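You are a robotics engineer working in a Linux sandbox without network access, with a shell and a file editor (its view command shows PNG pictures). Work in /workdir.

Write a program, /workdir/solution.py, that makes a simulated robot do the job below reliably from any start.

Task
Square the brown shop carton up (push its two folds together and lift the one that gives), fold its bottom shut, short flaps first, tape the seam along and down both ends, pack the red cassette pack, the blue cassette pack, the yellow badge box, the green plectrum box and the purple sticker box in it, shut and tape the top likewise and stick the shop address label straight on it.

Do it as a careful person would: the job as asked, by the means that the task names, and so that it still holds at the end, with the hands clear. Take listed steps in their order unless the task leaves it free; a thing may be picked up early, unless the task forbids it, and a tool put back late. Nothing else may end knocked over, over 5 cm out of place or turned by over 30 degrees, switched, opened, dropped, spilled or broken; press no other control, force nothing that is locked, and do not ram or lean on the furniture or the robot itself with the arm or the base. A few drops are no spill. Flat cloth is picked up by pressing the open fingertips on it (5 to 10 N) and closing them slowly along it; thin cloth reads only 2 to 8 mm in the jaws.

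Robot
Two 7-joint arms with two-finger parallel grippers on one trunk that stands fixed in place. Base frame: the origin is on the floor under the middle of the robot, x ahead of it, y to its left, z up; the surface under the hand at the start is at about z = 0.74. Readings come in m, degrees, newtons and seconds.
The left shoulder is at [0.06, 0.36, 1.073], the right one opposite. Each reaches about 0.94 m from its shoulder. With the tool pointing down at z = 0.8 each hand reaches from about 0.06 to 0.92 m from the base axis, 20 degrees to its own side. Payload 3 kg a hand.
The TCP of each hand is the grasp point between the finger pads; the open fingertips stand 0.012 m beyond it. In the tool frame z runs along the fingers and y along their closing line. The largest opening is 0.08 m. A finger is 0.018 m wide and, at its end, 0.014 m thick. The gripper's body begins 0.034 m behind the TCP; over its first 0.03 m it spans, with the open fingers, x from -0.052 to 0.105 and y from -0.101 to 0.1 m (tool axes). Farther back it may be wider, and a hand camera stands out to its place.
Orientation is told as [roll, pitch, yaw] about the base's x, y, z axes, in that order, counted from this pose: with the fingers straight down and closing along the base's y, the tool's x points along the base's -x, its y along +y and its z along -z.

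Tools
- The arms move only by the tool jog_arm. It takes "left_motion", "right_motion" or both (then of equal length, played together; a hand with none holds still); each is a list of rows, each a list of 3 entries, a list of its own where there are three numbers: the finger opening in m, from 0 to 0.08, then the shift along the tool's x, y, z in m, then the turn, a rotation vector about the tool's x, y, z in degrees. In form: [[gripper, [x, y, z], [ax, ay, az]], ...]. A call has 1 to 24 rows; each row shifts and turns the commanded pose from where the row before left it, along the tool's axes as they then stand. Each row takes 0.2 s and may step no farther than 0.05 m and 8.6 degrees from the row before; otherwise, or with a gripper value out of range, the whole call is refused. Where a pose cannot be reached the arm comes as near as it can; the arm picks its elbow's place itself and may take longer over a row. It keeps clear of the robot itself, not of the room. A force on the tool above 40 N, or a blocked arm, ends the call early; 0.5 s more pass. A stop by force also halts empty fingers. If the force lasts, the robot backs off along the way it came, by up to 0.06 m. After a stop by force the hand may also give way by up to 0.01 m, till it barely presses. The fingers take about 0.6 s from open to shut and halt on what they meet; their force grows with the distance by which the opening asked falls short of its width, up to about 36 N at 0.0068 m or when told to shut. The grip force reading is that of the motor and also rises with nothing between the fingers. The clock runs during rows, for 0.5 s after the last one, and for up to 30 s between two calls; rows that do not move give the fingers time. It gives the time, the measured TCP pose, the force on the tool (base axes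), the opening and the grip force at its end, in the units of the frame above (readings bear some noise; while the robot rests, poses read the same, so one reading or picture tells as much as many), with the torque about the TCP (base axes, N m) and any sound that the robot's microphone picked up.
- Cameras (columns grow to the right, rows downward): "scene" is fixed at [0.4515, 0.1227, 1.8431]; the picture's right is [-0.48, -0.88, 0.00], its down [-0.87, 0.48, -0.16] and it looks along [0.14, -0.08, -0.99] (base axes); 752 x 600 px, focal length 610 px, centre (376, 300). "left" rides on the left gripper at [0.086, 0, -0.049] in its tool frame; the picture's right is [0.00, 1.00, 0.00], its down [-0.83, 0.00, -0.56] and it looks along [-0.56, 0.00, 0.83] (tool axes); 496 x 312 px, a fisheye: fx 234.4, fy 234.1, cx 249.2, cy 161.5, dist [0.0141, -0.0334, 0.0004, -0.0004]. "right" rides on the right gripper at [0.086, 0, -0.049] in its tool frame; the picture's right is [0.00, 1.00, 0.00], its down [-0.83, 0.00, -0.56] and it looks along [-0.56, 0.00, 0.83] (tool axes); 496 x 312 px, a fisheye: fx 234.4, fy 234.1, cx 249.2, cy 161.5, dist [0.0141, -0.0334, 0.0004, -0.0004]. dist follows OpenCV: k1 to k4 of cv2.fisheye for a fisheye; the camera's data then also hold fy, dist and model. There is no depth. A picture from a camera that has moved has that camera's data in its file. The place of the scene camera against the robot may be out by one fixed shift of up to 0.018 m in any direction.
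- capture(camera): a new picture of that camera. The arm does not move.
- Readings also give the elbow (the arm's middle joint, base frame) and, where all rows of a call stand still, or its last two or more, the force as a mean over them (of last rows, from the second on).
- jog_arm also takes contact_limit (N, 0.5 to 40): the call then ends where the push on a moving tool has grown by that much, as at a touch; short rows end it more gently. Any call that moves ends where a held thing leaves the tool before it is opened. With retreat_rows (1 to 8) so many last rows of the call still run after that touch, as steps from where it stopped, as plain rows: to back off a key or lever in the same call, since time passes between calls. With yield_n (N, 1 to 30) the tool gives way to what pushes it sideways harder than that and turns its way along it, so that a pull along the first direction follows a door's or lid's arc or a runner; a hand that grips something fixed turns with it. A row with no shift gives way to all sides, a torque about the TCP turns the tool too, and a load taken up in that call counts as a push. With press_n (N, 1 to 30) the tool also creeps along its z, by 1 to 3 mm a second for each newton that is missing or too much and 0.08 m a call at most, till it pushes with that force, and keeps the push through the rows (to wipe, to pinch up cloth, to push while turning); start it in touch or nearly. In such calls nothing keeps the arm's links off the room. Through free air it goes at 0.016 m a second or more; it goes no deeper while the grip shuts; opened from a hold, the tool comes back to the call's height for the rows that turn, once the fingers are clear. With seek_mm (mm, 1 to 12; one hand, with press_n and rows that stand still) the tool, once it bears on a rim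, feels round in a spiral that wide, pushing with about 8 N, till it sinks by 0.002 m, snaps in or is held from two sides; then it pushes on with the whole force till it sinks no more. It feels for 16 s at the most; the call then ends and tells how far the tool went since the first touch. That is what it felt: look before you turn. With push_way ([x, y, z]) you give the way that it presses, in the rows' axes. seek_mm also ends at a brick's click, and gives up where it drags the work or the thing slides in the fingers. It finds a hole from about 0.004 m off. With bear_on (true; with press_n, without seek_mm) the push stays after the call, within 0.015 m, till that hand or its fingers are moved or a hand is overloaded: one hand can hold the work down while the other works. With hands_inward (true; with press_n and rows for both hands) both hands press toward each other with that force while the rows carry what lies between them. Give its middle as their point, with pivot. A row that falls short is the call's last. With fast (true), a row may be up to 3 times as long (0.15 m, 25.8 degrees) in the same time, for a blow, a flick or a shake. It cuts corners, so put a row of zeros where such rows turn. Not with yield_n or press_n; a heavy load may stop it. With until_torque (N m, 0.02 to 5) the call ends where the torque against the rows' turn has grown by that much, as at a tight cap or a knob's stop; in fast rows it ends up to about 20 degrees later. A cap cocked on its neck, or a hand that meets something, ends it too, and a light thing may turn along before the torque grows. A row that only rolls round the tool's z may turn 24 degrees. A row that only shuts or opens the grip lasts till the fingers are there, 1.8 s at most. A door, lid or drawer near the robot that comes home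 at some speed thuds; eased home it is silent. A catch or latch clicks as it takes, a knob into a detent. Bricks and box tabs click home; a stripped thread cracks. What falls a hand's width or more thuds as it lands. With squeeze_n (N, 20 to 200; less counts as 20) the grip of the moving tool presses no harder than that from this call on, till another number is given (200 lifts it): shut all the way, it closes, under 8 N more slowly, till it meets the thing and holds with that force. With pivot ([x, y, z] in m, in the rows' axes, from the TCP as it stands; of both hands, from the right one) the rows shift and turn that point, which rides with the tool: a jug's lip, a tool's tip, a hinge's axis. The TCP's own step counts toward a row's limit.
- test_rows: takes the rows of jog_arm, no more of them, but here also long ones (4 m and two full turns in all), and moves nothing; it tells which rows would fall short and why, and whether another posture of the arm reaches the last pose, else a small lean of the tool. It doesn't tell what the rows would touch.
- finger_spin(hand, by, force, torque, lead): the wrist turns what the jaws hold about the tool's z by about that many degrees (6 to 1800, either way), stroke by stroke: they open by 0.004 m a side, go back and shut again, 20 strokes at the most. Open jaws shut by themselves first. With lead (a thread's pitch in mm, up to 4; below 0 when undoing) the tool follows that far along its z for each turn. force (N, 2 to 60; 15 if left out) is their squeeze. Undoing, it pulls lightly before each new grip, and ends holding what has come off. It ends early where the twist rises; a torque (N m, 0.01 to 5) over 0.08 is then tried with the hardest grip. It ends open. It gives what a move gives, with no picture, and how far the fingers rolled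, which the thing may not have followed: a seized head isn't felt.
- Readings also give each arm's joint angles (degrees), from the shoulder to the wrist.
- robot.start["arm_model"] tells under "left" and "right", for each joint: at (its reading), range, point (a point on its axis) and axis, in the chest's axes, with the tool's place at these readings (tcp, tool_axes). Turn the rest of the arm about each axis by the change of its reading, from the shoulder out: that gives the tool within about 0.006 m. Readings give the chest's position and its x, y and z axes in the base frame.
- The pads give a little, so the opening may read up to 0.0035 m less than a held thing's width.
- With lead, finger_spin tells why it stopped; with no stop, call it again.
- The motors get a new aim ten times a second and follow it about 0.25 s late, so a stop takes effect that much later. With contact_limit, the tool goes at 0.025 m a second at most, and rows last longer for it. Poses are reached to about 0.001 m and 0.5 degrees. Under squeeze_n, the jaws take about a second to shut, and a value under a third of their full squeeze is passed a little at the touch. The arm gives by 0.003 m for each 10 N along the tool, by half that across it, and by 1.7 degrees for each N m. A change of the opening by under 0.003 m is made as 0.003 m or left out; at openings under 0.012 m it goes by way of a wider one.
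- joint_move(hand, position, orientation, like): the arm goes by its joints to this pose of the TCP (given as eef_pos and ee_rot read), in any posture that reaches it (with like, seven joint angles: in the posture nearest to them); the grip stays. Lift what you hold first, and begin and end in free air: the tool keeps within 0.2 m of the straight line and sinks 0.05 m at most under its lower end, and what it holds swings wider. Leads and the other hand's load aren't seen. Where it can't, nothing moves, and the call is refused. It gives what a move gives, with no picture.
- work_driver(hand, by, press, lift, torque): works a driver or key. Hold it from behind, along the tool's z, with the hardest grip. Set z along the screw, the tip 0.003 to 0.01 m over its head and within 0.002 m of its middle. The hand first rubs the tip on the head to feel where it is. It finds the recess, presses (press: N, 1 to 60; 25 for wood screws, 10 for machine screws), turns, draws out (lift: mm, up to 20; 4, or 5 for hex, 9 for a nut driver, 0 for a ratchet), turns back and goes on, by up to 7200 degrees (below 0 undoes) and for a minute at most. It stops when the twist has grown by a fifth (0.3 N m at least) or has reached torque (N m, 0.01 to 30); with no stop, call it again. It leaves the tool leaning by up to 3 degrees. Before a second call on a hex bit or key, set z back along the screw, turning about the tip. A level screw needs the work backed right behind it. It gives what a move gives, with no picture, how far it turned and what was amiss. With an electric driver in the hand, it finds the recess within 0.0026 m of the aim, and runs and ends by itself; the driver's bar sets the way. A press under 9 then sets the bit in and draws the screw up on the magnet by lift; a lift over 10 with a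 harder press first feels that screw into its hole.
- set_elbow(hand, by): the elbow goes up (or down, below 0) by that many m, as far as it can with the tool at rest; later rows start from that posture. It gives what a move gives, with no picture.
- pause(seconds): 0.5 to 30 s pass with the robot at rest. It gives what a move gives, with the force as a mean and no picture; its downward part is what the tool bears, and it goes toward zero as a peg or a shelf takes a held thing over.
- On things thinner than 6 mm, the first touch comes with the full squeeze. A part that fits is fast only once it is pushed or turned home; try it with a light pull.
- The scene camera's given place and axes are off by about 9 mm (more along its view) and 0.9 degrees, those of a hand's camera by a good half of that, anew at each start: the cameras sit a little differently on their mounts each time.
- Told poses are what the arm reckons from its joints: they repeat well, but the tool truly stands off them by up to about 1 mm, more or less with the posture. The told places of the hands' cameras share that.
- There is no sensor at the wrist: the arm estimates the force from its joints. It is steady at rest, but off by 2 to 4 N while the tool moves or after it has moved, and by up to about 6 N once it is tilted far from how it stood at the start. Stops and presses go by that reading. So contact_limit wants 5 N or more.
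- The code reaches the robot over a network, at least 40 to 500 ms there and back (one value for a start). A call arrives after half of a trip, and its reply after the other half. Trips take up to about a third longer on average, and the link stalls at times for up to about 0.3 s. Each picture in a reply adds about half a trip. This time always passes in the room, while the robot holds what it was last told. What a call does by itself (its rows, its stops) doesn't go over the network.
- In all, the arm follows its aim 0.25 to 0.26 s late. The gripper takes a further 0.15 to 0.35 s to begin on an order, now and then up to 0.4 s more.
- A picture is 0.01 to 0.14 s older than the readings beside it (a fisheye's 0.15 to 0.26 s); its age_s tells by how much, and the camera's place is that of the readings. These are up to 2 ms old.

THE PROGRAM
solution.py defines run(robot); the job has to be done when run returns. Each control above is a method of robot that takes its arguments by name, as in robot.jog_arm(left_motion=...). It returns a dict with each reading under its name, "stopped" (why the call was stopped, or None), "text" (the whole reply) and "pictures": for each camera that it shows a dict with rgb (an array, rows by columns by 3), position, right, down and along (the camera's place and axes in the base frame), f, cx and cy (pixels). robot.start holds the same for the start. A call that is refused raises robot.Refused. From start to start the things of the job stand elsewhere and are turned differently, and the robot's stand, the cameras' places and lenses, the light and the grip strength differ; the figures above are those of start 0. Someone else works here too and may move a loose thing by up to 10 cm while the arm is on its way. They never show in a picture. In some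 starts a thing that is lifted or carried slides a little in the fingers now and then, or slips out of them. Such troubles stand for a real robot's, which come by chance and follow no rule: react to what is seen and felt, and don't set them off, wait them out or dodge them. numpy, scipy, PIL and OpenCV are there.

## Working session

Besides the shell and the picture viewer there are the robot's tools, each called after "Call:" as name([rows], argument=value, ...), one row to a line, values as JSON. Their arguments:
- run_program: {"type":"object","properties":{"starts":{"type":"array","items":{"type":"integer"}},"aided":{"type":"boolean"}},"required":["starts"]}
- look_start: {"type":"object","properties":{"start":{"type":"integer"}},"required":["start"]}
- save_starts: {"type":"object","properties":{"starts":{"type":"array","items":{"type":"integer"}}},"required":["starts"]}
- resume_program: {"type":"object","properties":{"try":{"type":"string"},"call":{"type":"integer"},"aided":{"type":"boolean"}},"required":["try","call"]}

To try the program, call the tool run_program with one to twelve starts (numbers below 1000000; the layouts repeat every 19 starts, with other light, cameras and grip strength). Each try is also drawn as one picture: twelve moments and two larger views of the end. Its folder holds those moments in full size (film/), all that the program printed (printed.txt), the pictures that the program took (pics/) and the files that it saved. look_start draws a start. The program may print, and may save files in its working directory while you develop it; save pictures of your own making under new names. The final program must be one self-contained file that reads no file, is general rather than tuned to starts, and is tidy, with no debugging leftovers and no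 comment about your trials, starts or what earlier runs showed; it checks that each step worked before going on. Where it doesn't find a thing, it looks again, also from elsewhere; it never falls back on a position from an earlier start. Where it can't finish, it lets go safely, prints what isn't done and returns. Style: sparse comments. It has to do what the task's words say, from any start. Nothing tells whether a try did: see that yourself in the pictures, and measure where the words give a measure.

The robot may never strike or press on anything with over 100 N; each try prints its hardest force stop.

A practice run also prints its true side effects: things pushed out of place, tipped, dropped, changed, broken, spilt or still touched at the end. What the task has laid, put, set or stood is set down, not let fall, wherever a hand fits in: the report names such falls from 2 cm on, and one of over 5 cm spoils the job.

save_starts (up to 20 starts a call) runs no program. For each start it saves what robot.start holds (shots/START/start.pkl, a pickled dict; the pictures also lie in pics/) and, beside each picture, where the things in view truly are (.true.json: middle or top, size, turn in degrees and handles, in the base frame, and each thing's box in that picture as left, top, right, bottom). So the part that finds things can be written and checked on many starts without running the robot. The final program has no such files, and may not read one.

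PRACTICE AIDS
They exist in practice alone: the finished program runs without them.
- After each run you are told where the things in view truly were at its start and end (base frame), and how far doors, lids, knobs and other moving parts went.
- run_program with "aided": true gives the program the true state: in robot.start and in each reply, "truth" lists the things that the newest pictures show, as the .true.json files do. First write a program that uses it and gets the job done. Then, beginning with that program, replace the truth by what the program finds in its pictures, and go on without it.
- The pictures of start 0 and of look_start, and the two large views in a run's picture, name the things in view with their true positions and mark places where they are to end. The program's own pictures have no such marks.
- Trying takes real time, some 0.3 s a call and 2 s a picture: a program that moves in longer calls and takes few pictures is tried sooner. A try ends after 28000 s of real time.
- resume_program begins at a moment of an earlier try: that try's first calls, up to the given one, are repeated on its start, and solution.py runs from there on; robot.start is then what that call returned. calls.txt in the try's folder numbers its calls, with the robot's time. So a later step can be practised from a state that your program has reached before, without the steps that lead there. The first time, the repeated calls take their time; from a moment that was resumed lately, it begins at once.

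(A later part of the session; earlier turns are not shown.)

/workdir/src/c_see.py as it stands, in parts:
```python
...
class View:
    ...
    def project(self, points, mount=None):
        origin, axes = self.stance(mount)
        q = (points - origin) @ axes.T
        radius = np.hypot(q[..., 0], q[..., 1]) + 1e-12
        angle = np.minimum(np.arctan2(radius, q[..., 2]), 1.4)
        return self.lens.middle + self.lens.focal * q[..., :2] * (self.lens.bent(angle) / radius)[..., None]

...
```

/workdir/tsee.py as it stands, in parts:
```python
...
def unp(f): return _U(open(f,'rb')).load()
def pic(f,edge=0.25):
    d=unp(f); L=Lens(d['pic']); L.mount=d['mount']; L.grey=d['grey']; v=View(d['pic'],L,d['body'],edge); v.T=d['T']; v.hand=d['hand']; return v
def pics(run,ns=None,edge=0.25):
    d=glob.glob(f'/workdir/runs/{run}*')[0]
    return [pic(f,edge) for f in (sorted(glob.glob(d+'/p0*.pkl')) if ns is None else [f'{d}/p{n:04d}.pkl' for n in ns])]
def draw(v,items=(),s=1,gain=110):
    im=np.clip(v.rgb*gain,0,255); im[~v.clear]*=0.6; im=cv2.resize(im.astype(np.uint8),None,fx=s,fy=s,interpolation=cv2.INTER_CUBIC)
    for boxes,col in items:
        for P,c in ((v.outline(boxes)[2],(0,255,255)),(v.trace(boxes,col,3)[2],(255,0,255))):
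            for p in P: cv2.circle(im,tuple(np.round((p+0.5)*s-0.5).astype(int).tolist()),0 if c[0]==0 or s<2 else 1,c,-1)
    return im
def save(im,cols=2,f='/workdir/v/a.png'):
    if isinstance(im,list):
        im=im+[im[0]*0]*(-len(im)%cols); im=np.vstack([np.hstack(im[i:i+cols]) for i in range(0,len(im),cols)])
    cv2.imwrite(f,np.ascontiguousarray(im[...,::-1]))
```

```bash
cd /workdir; cat src/c_see.py; cat tsee.py; ls runs/108_start1/*.pkl | tr '\n' ' '
```

```text
from b_things import *
# ---------------------------------------------------------------- seeing

# hue, hue tolerance, least and most saturation, once the table is made grey
COLOURS = {
    "card": (33, 9, 0.28, 1.0),
    "floor": (30, 14, 0.22, 1.0),
    "red": (2, 13, 0.3, 1.0),
    "gun": (0, 9, 0.5, 1.0),
    "yellow": (48, 8, 0.55, 1.0),
    "green": (127, 28, 0.22, 1.0),
    "blue": (222, 16, 0.3, 1.0),
    "purple": (267, 20, 0.25, 1.0),
}
MOUNT_SIGMA = vec(0.003, 0.003, 0.006, 0.35, 0.35, 0.35)


def filled(mask):
    """The convex hulls of a mask's patches, which close over lettering and glare."""
    patches = cv2.morphologyEx(mask.astype(np.uint8), cv2.MORPH_OPEN, np.ones((2, 2)))
    patches = cv2.morphologyEx(patches, cv2.MORPH_CLOSE, np.ones((3, 3)))
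    out = mask.astype(np.uint8)
    for contour in cv2.findContours(patches, cv2.RETR_EXTERNAL, cv2.CHAIN_APPROX_SIMPLE)[0]:
        if cv2.contourArea(contour) > 150:
            hull = cv2.fillConvexPoly(np.zeros_like(out), cv2.convexHull(contour), 1)
            out |= cv2.erode(hull, np.ones((3, 3)))
    return out > 0


class Lens:
    """A hand camera: its fisheye, the error of its mount and its colour cast."""

    def __init__(self, picture):
        self.focal = vec(picture["f"], picture["fy"])
        self.middle = vec(picture["cx"], picture["cy"])
        self.dist = np.array(picture["dist"])
        self.mount = np.zeros(6)
        self.grey = None
        rows, columns = np.shape(picture["rgb"])[:2]
        flat = (np.dstack(np.meshgrid(np.arange(columns), np.arange(rows))) - self.middle) / self.focal
        radius = np.linalg.norm(flat, axis=2) + 1e-9
        angles = np.linspace(0, 1.4, 400)
        angle = np.interp(radius, self.bent(angles), angles)
        self.rays = np.dstack([flat * (np.sin(angle) / radius)[..., None], np.cos(angle)])
        self.field = angle < 1.05

    def bent(self, angle):
        return angle * np.polyval([*self.dist[::-1], 1], angle ** 2)


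class View:
    """A picture taken at rest, with the robot's own parts masked out."""

    def __init__(self, picture, lens, robot_shape, edge):
        self.lens = lens
        self.told = np.array(picture["position"]), np.array([picture[k] for k in ("right", "down", "along")])
        self.origin, axes = self.stance()
        self.rays = lens.rays @ axes
        self.ground = self.on_plane(TABLE)
        x, y = self.ground[..., 0], self.ground[..., 1]
        self.over_table = (x > edge + 0.01) & (x < 1.1) & (y > -0.74) & (y < 0.62)
        coarse = self.rays[1::3, 1::3]
        hidden = struck(self.origin, coarse.reshape(-1, 3), robot_shape).reshape(coarse.shape[:2])
        hidden = cv2.resize(cv2.dilate(hidden.astype(np.uint8), np.ones((3, 3))), x.shape[::-1])
        self.clear = lens.field & (hidden == 0)
        rgb = cv2.GaussianBlur(np.asarray(picture["rgb"], np.float32), (0, 0), 0.7)
        self.rgb = rgb / self.table_colour(rgb)
        self.hue, self.sat, self.value = cv2.split(cv2.cvtColor(self.rgb, cv2.COLOR_RGB2HSV))
        self.masks = {}

    def table_colour(self, rgb):
        pixels = rgb[self.clear & self.over_table][::7] + 1
        grey, spread = self.lens.grey, 0.15
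        if grey is None:
            grey, spread = np.float32([110, 102, 88]), 0.3
        for limit in (spread, 0.12):
            ratio = pixels / grey
            plain = (ratio.min(1) > (1 - limit) * ratio.max(1)) & (ratio[:, 1] > 0.35)
            if plain.sum() > 800:
                grey = np.median(pixels[plain], axis=0)
        if self.lens.grey is None:
            self.lens.grey = grey
        return grey

    def stance(self, mount=None):
        mount = self.lens.mount if mount is None else mount
        position, axes = self.told
        return position + mount[:3] @ axes, spun(mount[3:]) @ axes

    def project(self, points, mount=None):
        origin, axes = self.stance(mount)
        q = (points - origin) @ axes.T
        radius = np.hypot(q[..., 0], q[..., 1]) + 1e-12
        angle = np.minimum(np.arctan2(radius, q[..., 2]), 1.4)
        return self.lens.middle + self.lens.focal * q[..., :2] * (self.lens.bent(angle) / radius)[..., None]

    def on_plane(self, z):
        return self.origin + self.rays * ((z - self.origin[2]) / np.minimum(self.rays[..., 2:], -1e-3))

    def mask(self, colour):
        if colour not in self.masks:
            if colour == "table":
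                found = (self.sat < 0.22) & (self.value > 0.3)
            elif colour == "black":
                found = (self.value < 0.5) & (self.value * self.sat < 0.14)
            elif colour == "white":
                found = ((self.sat < 0.2) & (self.value > 1.3)).astype(np.uint8)
                found = cv2.morphologyEx(found, cv2.MORPH_CLOSE, np.ones((5, 5))) > 0
            else:
                hue, tolerance, least, most = COLOURS[colour]
                found = (np.abs(wrap(self.hue - hue)) < tolerance) & (self.sat > least) & (self.sat <= most)
                found &= self.value * self.sat > (0.04 if colour == "floor" else 0.08)
                if colour in ITEMS:
                    found = filled(found & self.clear)
            self.masks[colour] = found & self.clear
        return self.masks[colour]

    def tint(self, colour):
        """A picture, linear in the pixels, that is high on the colour and low on the table."""
        if colour == "white":
            return self.rgb.mean(2)
        if colour == "gun":
            return self.rgb[..., 0] - self.rgb[..., 1]
        pure = cv2.cvtColor(np.float32([[[COLOURS[colour][0], 1, 1]]]), cv2.COLOR_HSV2RGB)[0, 0]
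        return self.rgb @ unit(pure - pure.mean()).astype(np.float32)

    def backdrop(self, colour):
        if colour in ("white", "card"):
            return (self.mask("table") | self.mask("black")) & ~self.mask(colour)
        return (self.clear if colour == "gun" else self.mask("table")) & ~self.mask(colour)

    def sample(self, image, pixels):
        pixels = pixels.astype(np.float32)
        return cv2.remap(image.astype(np.float32), pixels[..., 0], pixels[..., 1], cv2.INTER_LINEAR)

    def evidence(self, boxes, colour, margin):
        """Rays near the shape, their weight (+1 on the colour, -1 on the backdrop) and their pixel count."""
        weight = (self.mask(colour) & self.over_table).astype(np.float32) - self.backdrop(colour)
        points = corners(boxes)
        middle = (points.min(0) + points.max(0)) / 2
        radius = np.linalg.norm(points - middle, axis=1).max() + margin
        away = norm(middle - self.origin)
        cone = np.sqrt(1 - min(radius / away, 0.97) ** 2)
        near = (self.rays @ unit(middle - self.origin) > cone) & self.clear & (self.over_table | (weight < 0))
        if colour == "card":
            near &= ~self.mask("black")
        step = max(1, int(np.sqrt(near.sum() / 2500)))
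        near = near[::step, ::step]
        return self.rays[::step, ::step][near], weight[::step, ::step][near], step ** 2

    def outline(self, boxes):
        """Points on the silhouette: their box, their place in it, their pixel and its outward normal."""
        origin = self.stance()[0]
        owners, spots = [], []
        for index, box in enumerate(boxes):
            away = norm(box[0] - origin)
            for axis in range(3):
                count = int(round(2 * norm(box[1 + axis]) / away * self.lens.focal[0] / 4))
                along = (2 * np.arange(count) + 1) / max(count, 1) - 1
                for signs in itertools.product((-1.0, 1.0), repeat=2):
                    spot = np.insert(np.tile(signs, (count, 1)), axis, along, axis=1)
                    spots.append(np.column_stack([np.ones(count), spot]))
                    owners.append(np.tile([index, axis], (count, 1)))
        spots, (owner, axis) = np.concatenate(spots), np.concatenate(owners).T
        points = np.einsum("ni,nij->nj", spots, boxes[owner])
        sight = points - origin
        across = np.cross(sight, boxes[owner, 1 + axis])
        across *= 2e-4 / (np.linalg.norm(across, axis=1, keepdims=True) + 1e-12)
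        sign = np.sign(np.einsum("nj,nj->n", across, points - boxes[owner, 0]))[:, None]
        keep = ~struck(origin, sight + sign * across, boxes) & ~struck(origin, sight + 15 * sign * across, boxes)
        pixels = self.project(points[keep])
        tangent = self.project(points[keep] + 0.01 * boxes[owner, 1 + axis][keep]) - pixels
        normal = tangent[:, ::-1] * (1, -1) / (np.linalg.norm(tangent, axis=1, keepdims=True) + 1e-12)
        outward = self.project((points + sign * across)[keep]) - pixels
        return owner[keep], spots[keep], pixels, normal * np.sign((normal * outward).sum(1))[:, None]

    def trace(self, boxes, colour, reach):
        """Finds the picture's edge across the silhouette; gives the points for which there is one."""
        owner, spots, pixels, normal = self.outline(boxes)
        if not len(owner):
            return owner, spots, pixels, normal
        steps = np.arange(-reach - 3, reach + 3.1, 0.5)
        line = pixels[:, None] + steps[:, None] * normal[:, None]
        inside = self.sample(self.mask(colour), line)[:, 1:-11] > 0.5
        outside = self.sample(self.backdrop(colour), line)[:, 11:-1] > 0.5
        tint = self.sample(self.tint(colour), line)
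        drop = tint[:, :-4] - tint[:, 4:]
        before, peak, after = drop[:, 3:-5], drop[:, 4:-4], drop[:, 5:-3]
        edge = inside & outside & (peak >= before) & (peak > after) & (peak > 0.02)
        best = np.where(edge, peak / (1 + (steps[6:-6] / reach) ** 2), 0).argmax(1)
        rows = np.arange(len(best))
        a, b, c = before[rows, best], peak[rows, best], after[rows, best]
        offset = steps[6:-6][best] + 0.25 * (a - c) / np.minimum(a - 2 * b + c, -1e-6)
        found = edge[rows, best]
        return owner[found], spots[found], (pixels + offset[:, None] * normal)[found], normal[found]


def misses(view, traced, boxes, mount=None):
    owner, spots, pixels, normal = traced
    points = np.einsum("ni,nij->nj", spots, boxes[owner])
    return ((view.project(points, mount) - pixels) * normal).sum(1)


def adjust(residual, x, prior, sigma, scale):
    """Robust least squares with a prior; gives the estimate and its standard errors."""
    free = np.flatnonzero(sigma)
    x, error = x.copy(), sigma.copy()
    for _ in range(3):
        r = residual(x)
        slopes = np.column_stack([(residual(x + 0.01 * sigma * (np.arange(len(x)) == i)) - r) * 100 for i in free])
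        weighted = slopes / (1 + (r / scale) ** 2)[:, None] ** 2
        spread = np.linalg.inv(weighted.T @ slopes + np.eye(len(free)))
        x[free] -= sigma[free] * (spread @ (weighted.T @ r + (x - prior)[free] / sigma[free]))
        error[free] = sigma[free] * np.sqrt(np.diag(spread))
    return x, error


def snap(model, x, prior, sigma, views, colour):
    """Pulls a model's silhouette onto the edges in the views."""
    for reach, scale in ((7, 5), (4, 2.5), (3, 1.3)):
        traces = [view.trace(model(x), colour, reach) for view in views]

        def residual(p):
            boxes = model(p)
            return np.concatenate([misses(v, t, boxes) for v, t in zip(views, traces)])

        x, error = adjust(residual, x, prior, sigma, scale)
    return x, error


class Cover:
    """Scores how well a shape covers one colour in some views."""

    def __init__(self, views, boxes, colour, margin):
        self.data = [(view.origin, *view.evidence(boxes, colour, margin)) for view in views]
        self.total = sum((weight > 0).sum() * area for _, _, weight, area in self.data) + 1

    def counts(self, boxes):
        """Pixels within the shape: of the colour, of the backdrop, and in all."""
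        total = np.zeros(3)
        for origin, rays, weight, area in self.data:
            met = weight[struck(origin, rays, boxes)]
            total += area * vec((met > 0).sum(), (met < 0).sum(), len(met))
        return total

    def score(self, boxes):
        good, bad, _ = self.counts(boxes)
        return (good - bad) / self.total

    def match(self, boxes):
        """Near 1 where the shape is filled with the colour and little of it lies just outside."""
        good, bad, seen = self.counts(boxes)
        spill = self.counts(grown(boxes, 0.012))[0] - good
        return (good - bad - spill) / max(good + bad, 0.7 * seen, 120)

    def scan(self, model, x, indices, values):
        """Tries the values in turn for each of some parameters."""
        for i in [*indices] * 2:
            trials = [np.where(np.arange(len(x)) == i, value, x) for value in (x[i], *values)]
            x = max(trials, key=lambda p: self.score(model(p)) - 2e-5 * abs(p[i] - x[i]))
        return x

    def climb(self, model, x, sigma, rounds=4):
        prior, scale = x, np.where(sigma > 0, sigma, 1)

        def worth(p):
            return self.score(model(p)) - 0.001 * (((p - prior) / scale) ** 2).sum()

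        best = worth(x)
        for size in 0.5 ** np.arange(1, rounds + 1):
            for _ in range(6):
                before = best
                for i, sign in itertools.product(np.flatnonzero(sigma), (1, -1)):
                    trial = x + sign * size * sigma * (np.arange(len(x)) == i)
                    value = worth(trial)
                    if value > best:
                        x, best = trial, value
                if best < before + 1e-3:
                    break
        return x, best


def misplaced(view, boxes, colour):
    """Whether a close view shows the table where a shape should be, or its colour beside it."""
    cover = Cover([view], boxes, colour, 0.04)
    good, bad, seen = cover.counts(boxes)
    spill = cover.counts(grown(boxes, 0.04))[0] - cover.counts(grown(boxes, 0.007))[0]
    return spill > 0.1 * seen + 50 or bad > 3 * good + 0.4 * seen


def blobs(view, colour, z, area):
    """Places, on the plane z, of the patches of a colour that could be a thing of that area."""
    found = (view.mask(colour) & view.over_table).astype(np.uint8)
    found = cv2.morphologyEx(cv2.morphologyEx(found, cv2.MORPH_CLOSE, np.ones((3, 3))), cv2.MORPH_OPEN, np.ones((3, 3)))
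    count, labels = cv2.connectedComponents(found)
    points = view.on_plane(z)
    cell = ((points - view.origin) ** 2).sum(2) / view.lens.focal.prod()
    out = []
    for i in range(1, count):
        weight = cell[labels == i]
        if 0.2 * area < weight.sum() < 5 * area:
            out.append(np.average(points[labels == i], axis=0, weights=weight))
    return out


def find(shapes, colour, views, yaws, allowed=lambda thing: True):
    """The best fit of any of the shapes to the patches of a colour, and how well it matches."""
    span = np.ptp(corners(shapes[0]), axis=0)
    area = min(span[0] * span[1], 4 * np.prod(np.linalg.norm(shapes[0][:, 1:3], axis=2), axis=1).sum())
    places = []
    for view in views:
        for p in blobs(view, colour, TABLE + corners(shapes[0])[:, 2].max() * 0.75, area):
            if all(norm(p - q) > 0.025 for q in places):
                places.append(p)
    best, best_match = None, 0
    sigma = vec(0.02 + 0.1 * span[0], 0.02 + 0.1 * span[0], 25)
    for p in places:
        cover = Cover(views, Thing(shapes[0], np.r_[p[:2], 0]).boxes(), colour, 0.04)
        for shape in shapes:
            trials = [Thing(shape, np.r_[p[:2], yaw]) for yaw in yaws]
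            thing = max(trials, key=lambda t: cover.score(t.boxes()))
            thing.pose, _ = cover.climb(thing.boxes, thing.pose, sigma)
            match = cover.match(thing.boxes())
            if match > best_match and allowed(thing):
                best, best_match = thing, match
    if best:
        best.pose, _ = snap(best.boxes, best.pose, best.pose, vec(0.005, 0.005, 5), views, colour)
    return best, best_match


def table_edge(views):
    """The x of the table's near edge."""
    xs, ys = np.arange(0.1, 0.55, 0.004), np.arange(-0.7, 0.48, 0.02)
    grid = np.dstack([*np.meshgrid(xs, ys), np.full((len(ys), len(xs)), TABLE)])
    starts = []
    for view in views:
        pixels = view.project(grid)
        bare = cv2.erode((view.sample(view.mask("table"), pixels) > 0.5).astype(np.uint8), np.ones((1, 9)), anchor=(0, 0))
        floor = view.sample(view.mask("floor"), pixels) > 0.5
        starts += [xs[i] for i, row in zip(bare.argmax(1), floor) if i > 4 and row[i - 4]]
    votes = [(np.abs(np.array(starts) - x) < 0.009).sum() for x in xs]
    if max(votes) < 8:
        raise Setback("the table's edge is not in view")
    first = next(x for x, count in zip(xs, votes) if count > 0.5 * max(votes))
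    return float(np.median([x for x in starts if abs(x - first) < 0.02]))


def wall_line(view):
    """The y at which the floor meets the wall on the left."""
    xs, ys = np.arange(-0.3, 0.4, 0.02), np.arange(0.45, 0.8, 0.005)
    pixels = view.project(np.dstack([*np.meshgrid(xs, ys), np.zeros((len(ys), len(xs)))]))
    floor = view.sample(view.mask("floor"), pixels) > 0.5
    ends = [ys[np.argmin(np.r_[line[:-1], False])] for line in floor.T if line[:5].all()]
    return float(np.median(ends)) if ends else 0.55


def calibrate(sightings, lenses):
    """Fits both camera mounts together with things seen from several sides: (thing, colour, views)."""
    x = np.concatenate([lens.mount for lens in lenses] + [thing.pose[:3] for thing, _, _ in sightings])
    sigma = np.concatenate([MOUNT_SIGMA] * 2 + [vec(0.02, 0.02, 10)] * len(sightings))
    prior = np.r_[np.zeros(12), x[12:]]
    for reach, scale in ((7, 6), (5, 3), (3, 1.5), (3, 1.0)):
        traces = [[v.trace(thing.boxes(), colour, reach) for v in views] for thing, colour, views in sightings]

        def residual(p):
            out = []
            for (thing, _, views), traced, pose in zip(sightings, traces, p[12:].reshape(-1, 3)):
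                boxes = thing.boxes(np.r_[pose, thing.pose[3:]])
                out += [misses(v, t, boxes, p[:12].reshape(2, 6)[lenses.index(v.lens)]) for v, t in zip(views, traced)]
            return np.concatenate(out)

        x, _ = adjust(residual, x, prior, sigma, scale)
        for lens, mount in zip(lenses, x[:12].reshape(2, 6)):
            lens.mount = mount
        for (thing, _, _), pose in zip(sightings, x[12:].reshape(-1, 3)):
            thing.pose[:3] = pose
    return residual(x)
import sys,pickle,time,glob; sys.path.insert(0,'/workdir/src')
import importlib,os
_m=importlib.import_module(os.path.basename(sorted(glob.glob('/workdir/src/[a-z]_*.py'))[-1])[:-3]); globals().update({k:v for k,v in _m.__dict__.items() if not k.startswith('__')})
np.set_printoptions(linewidth=200,suppress=True,precision=3)
class _U(pickle.Unpickler):
    def find_class(s,m,n): return globals()[n] if 'run_path' in m or m in('__main__','sol') else super().find_class(m,n)
def unp(f): return _U(open(f,'rb')).load()
def pic(f,edge=0.25):
    d=unp(f); L=Lens(d['pic']); L.mount=d['mount']; L.grey=d['grey']; v=View(d['pic'],L,d['body'],edge); v.T=d['T']; v.hand=d['hand']; return v
def pics(run,ns=None,edge=0.25):
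    d=glob.glob(f'/workdir/runs/{run}*')[0]
    return [pic(f,edge) for f in (sorted(glob.glob(d+'/p0*.pkl')) if ns is None else [f'{d}/p{n:04d}.pkl' for n in ns])]
def draw(v,items=(),s=1,gain=110):
    im=np.clip(v.rgb*gain,0,255); im[~v.clear]*=0.6; im=cv2.resize(im.astype(np.uint8),None,fx=s,fy=s,interpolation=cv2.INTER_CUBIC)
    for boxes,col in items:
        for P,c in ((v.outline(boxes)[2],(0,255,255)),(v.trace(boxes,col,3)[2],(255,0,255))):
            for p in P: cv2.circle(im,tuple(np.round((p+0.5)*s-0.5).astype(int).tolist()),0 if c[0]==0 or s<2 else 1,c,-1)
    return im
def save(im,cols=2,f='/workdir/v/a.png'):
    if isinstance(im,list):
        im=im+[im[0]*0]*(-len(im)%cols); im=np.vstack([np.hstack(im[i:i+cols]) for i in range(0,len(im),cols)])
    cv2.imwrite(f,np.ascontiguousarray(im[...,::-1]))
runs/108_start1/p0532.pkl runs/108_start1/p0606.pkl runs/108_start1/p0625.pkl runs/108_start1/p0628.pkl runs/108_start1/p0631.pkl runs/108_start1/p0634.pkl runs/108_start1/p0638.pkl runs/108_start1/p0643.pkl runs/108_start1/p0648.pkl runs/108_start1/p0653.pkl runs/108_start1/p0657.pkl runs/108_start1/p0660.pkl runs/108_start1/p0664.pkl runs/108_start1/p0667.pkl runs/108_start1/p0670.pkl runs/108_start1/p0673.pkl runs/108_start1/p0676.pkl runs/108_start1/p0680.pkl runs/108_start1/p0685.pkl runs/108_start1/p0689.pkl runs/108_start1/p0694.pkl runs/108_start1/p0698.pkl runs/108_start1/p0701.pkl runs/108_start1/p0707.pkl runs/108_start1/p0708.pkl runs/108_start1/p0712.pkl runs/108_start1/p0716.pkl runs/108_start1/p0719.pkl runs/108_start1/p0722.pkl runs/108_start1/p0725.pkl runs/108_start1/p0729.pkl runs/108_start1/p0734.pkl runs/108_start1/p0739.pkl runs/108_start1/p0744.pkl runs/108_start1/p0748.pkl runs/108_start1/p0751.pkl 
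```

View /workdir/runs/108_start1/film.png

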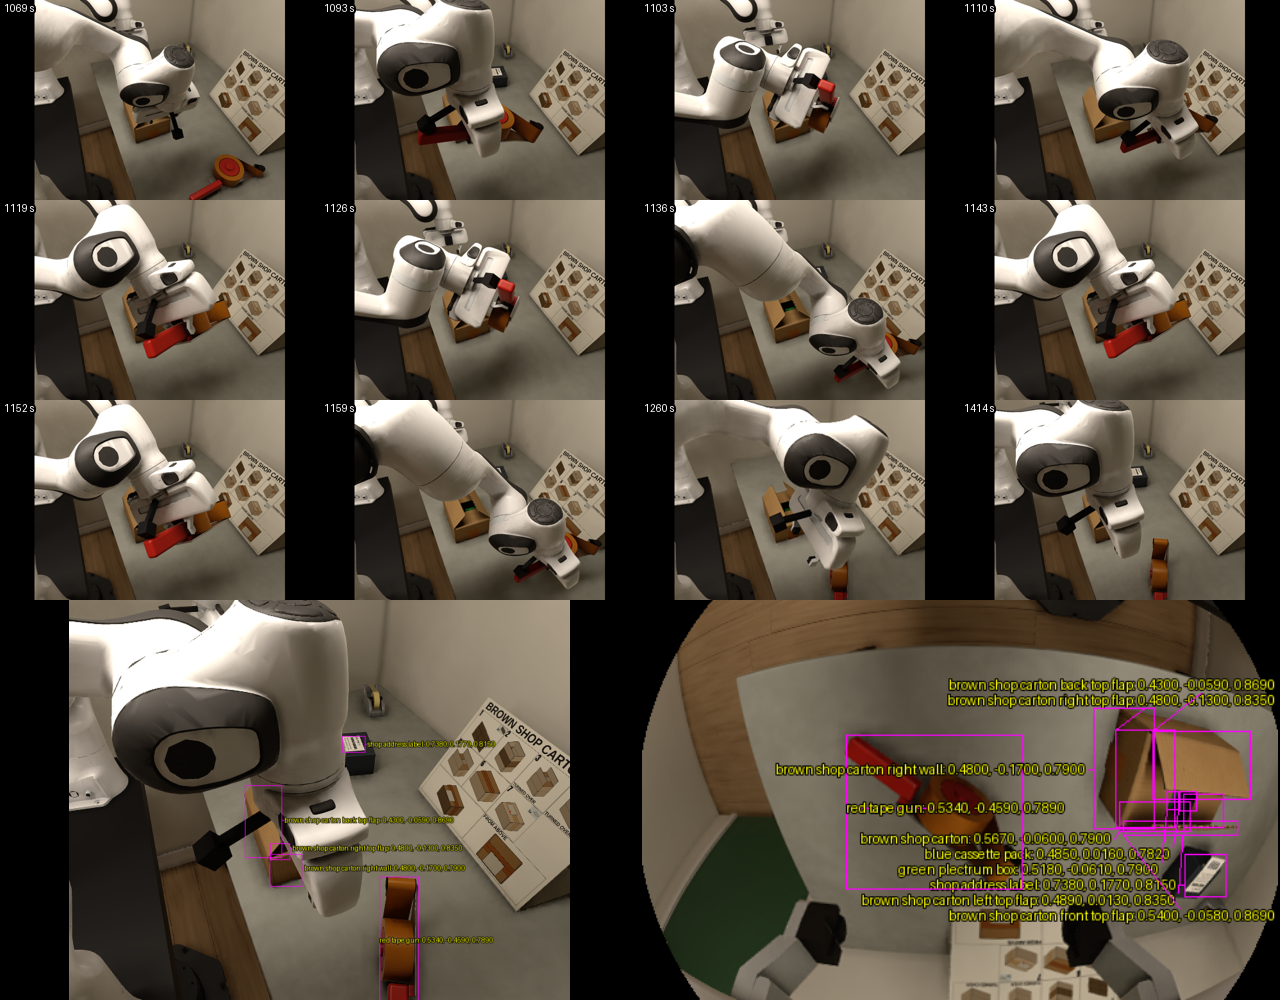

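```bash
cd /workdir; python3 - <<'E'
import sys; sys.path.insert(0,'/workdir')
from tsee import *
vs=pics('108',[606,625,631,638,648,657])
for v in vs: print(v.hand,v.origin.round(2),v.T.get('red tape gun'))
def crop(v):
    c=v.project(np.array(v.T['red tape gun']['centre'])); im=draw(v,gain=130)
    return cv2.resize(cv2.getRectSubPix(im,(210,160),tuple(np.clip(c,(105,80),(390,232)).tolist())),None,fx=2,fy=2,interpolation=cv2.INTER_CUBIC)
ims=[crop(v) for v in vs if 'red tape gun' in v.T]
save(ims,3)
for f in sorted(glob.glob('runs/097*/p0*.pkl'))[-6:]:
    print(f,unp(f)['T'].get('red tape gun'))
E
ls runs/097*/ runs/097*/film
```

```text
right [ 0.49 -0.48  0.99] {'name': 'red tape gun', 'centre': [0.639, -0.457, 0.769], 'size': [0.307, 0.125, 0.058], 'yaw': 4.0, 'tilt': 0, 'foot_top_z': [0.74, 0.798], 'handles': [[0.547, -0.481, 0.769]]}
right [ 0.41 -0.28  1.17] {'name': 'red tape gun', 'centre': [0.534, -0.459, 0.789], 'size': [0.307, 0.125, 0.058], 'yaw': 61.0, 'tilt': 90, 'foot_top_z': [0.676, 0.903], 'handles': [[0.488, -0.541, 0.772]]}
right [ 0.52 -0.23  1.15] {'name': 'red tape gun', 'centre': [0.534, -0.459, 0.789], 'size': [0.307, 0.125, 0.058], 'yaw': 61.0, 'tilt': 90, 'foot_top_z': [0.676, 0.903], 'handles': [[0.488, -0.541, 0.772]]}
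right [ 0.51 -0.5   1.17] {'name': 'red tape gun', 'centre': [0.534, -0.459, 0.789], 'size': [0.307, 0.125, 0.058], 'yaw': 61.0, 'tilt': 90, 'foot_top_z': [0.676, 0.903], 'handles': [[0.488, -0.541, 0.772]]}
right [ 0.55 -0.11  1.17] None
right [ 0.34 -0.45  1.18] {'name': 'red tape gun', 'centre': [0.534, -0.459, 0.789], 'size': [0.307, 0.125, 0.058], 'yaw': 61.0, 'tilt': 90, 'foot_top_z': [0.676, 0.903], 'handles': [[0.488, -0.541, 0.772]]}
runs/097_start4/p0270.pkl {'name': 'red tape gun', 'centre': [0.806, -0.428, 0.767], 'size': [0.307, 0.125, 0.058], 'yaw': 70.0, 'tilt': 175, 'foot_top_z': [0.726, 0.809], 'handles': [[0.758, -0.51, 0.761]]}
runs/097_start4/p0275.pkl None
runs/097_start4/p0280.pkl None
runs/097_start4/p0285.pkl None
runs/097_start4/p0289.pkl None
runs/097_start4/p0292.pkl None
runs/097_start4/:
calls.txt
film
film.png
log.txt
p0172.pkl
p0173.pkl
p0215.pkl
p0216.pkl
p0220.pkl
p0228.pkl
p0248.pkl
p0249.pkl
p0253.pkl
p0257.pkl
p0260.pkl
p0263.pkl
p0266.pkl
p0270.pkl
p0275.pkl
p0280.pkl
p0285.pkl
p0289.pkl
p0292.pkl
pics
printed.txt
solution.py

runs/097_start4/film:
00_277s.png
01_294s.png
02_310s.png
03_327s.png
04_345s.png
05_363s.png
06_404s.png
07_426s.png
08_450s.png
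09_474s.png
10_500s.png
11_513s.png
```

View /workdir/v/a.png

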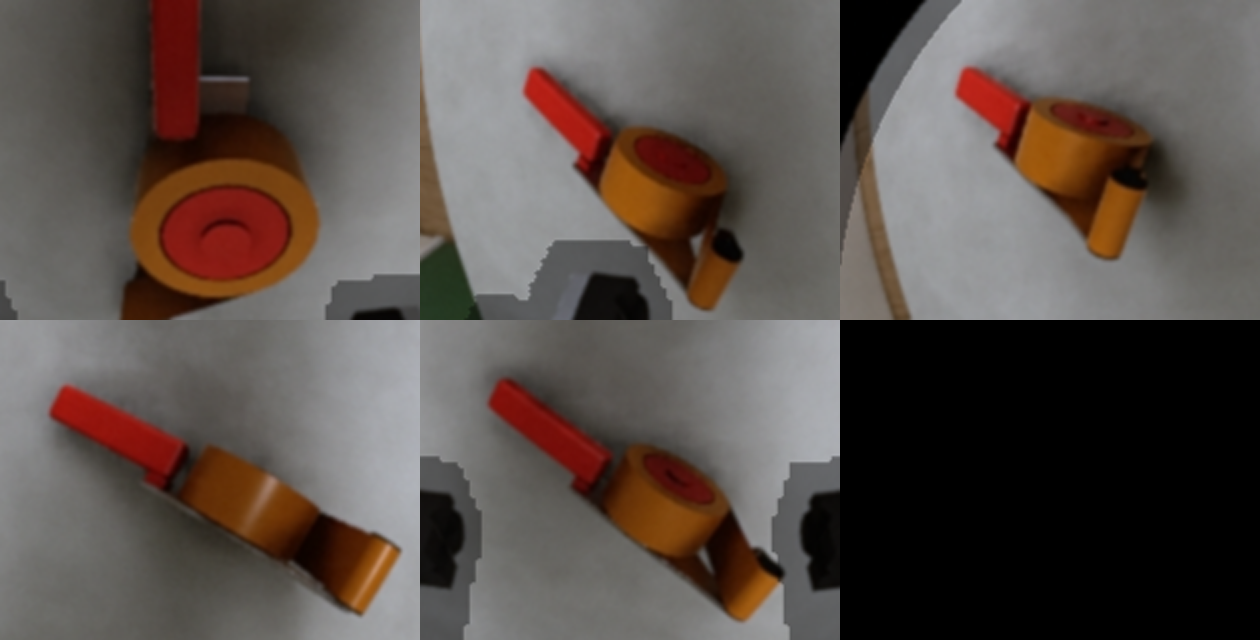

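```bash
cd /workdir; python3 - <<'E'
import sys; sys.path.insert(0,'/workdir')
from tsee import *
ims=[]
for f in sorted(glob.glob('runs/097*/p0*.pkl'))[6:]:
    d=unp(f)
    if 'red tape gun' in d['T']:
        v=pic(f); print(f,v.hand,v.origin.round(2),v.T['red tape gun']['tilt'])
        c=v.project(np.array(v.T['red tape gun']['centre'])); im=draw(v,gain=130)
        ims.append(cv2.resize(cv2.getRectSubPix(im,(140,110),tuple(np.clip(c,(70,55),(426,257)).tolist())),None,fx=3,fy=3,interpolation=cv2.INTER_CUBIC))
save(ims[:6],3)
E
cat runs/097*/log.txt | cut -c1-160 | tail -32
```

```text
runs/097_start4/p0253.pkl right [ 0.5  -0.5   0.99] 174
runs/097_start4/p0270.pkl right [ 0.52 -0.5   1.17] 175
[4] shut and tape its bottom n161 t279 cpu0
  fit n173 m0.95 r2 0.458 -0.077 -91.6 w91 -4 -1 -1 -1 1 1 2 2 | err 1,-1,1,0.1 91 b 0 0 0 0 t -0 0 0? 0?
  fit n216 m0.98 r2 0.449 -0.070 -88.6 w88 93 90 48 49 2 1 4 2 | err 1,-1,1,0.1 88 b 89 89 49 49 t -0 0? 1? 1?
  fold_flaps n216 
  find_gun n220 red:1,2,0
  take_gun n225 
  fit n228 m0.97 r2 0.449 -0.071 -88.8 w87 93 90 48 49 0 1 4 2 | err 0,-1,1,0.3 88 b 89 89? 49 49 t -0 0? 1? 1?
  pinch_seam n232 
   STOP 233 stopped (right hand): the held thing left the tool; the commanded pose is now the measured one
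   .233 gap234 y0.52 R 615 -387 1068 F-2,1,-1 q-10,-8,6,141,-24,14,-44 
  !! n233 Setback('stopped (right hand): the held thing left the tool; the commanded pose is now the measured one') close_end:2057>tape:2045>travel:980>travel:9
  return_gun n241 
  fit n249 m0.97 r2 0.451 -0.060 -86.3 w88 94 94 51 50 1 0 5 2 | err 2,-1,1,0.1 88 b 89 89 51 51 t -0 0? 1? 1?
  find_gun n253 red tape gun:-
  find_gun n257 red tape gun:-
  find_gun n260 red tape gun:-
  find_gun n263 red tape gun:-
  find_gun n266 red tape gun:-
  find_gun n270 red tape gun:-
  find_gun n275 red tape gun:-
  find_gun n280 red tape gun:-
  find_gun n285 red tape gun:-
  find_gun n289 red tape gun:-
  find_gun n292 red tape gun:-
  !! n292 Setback('a thing is nowhere in view') close_end:2057>tape:2040>g:2178>take_gun:1933>search:1065
```

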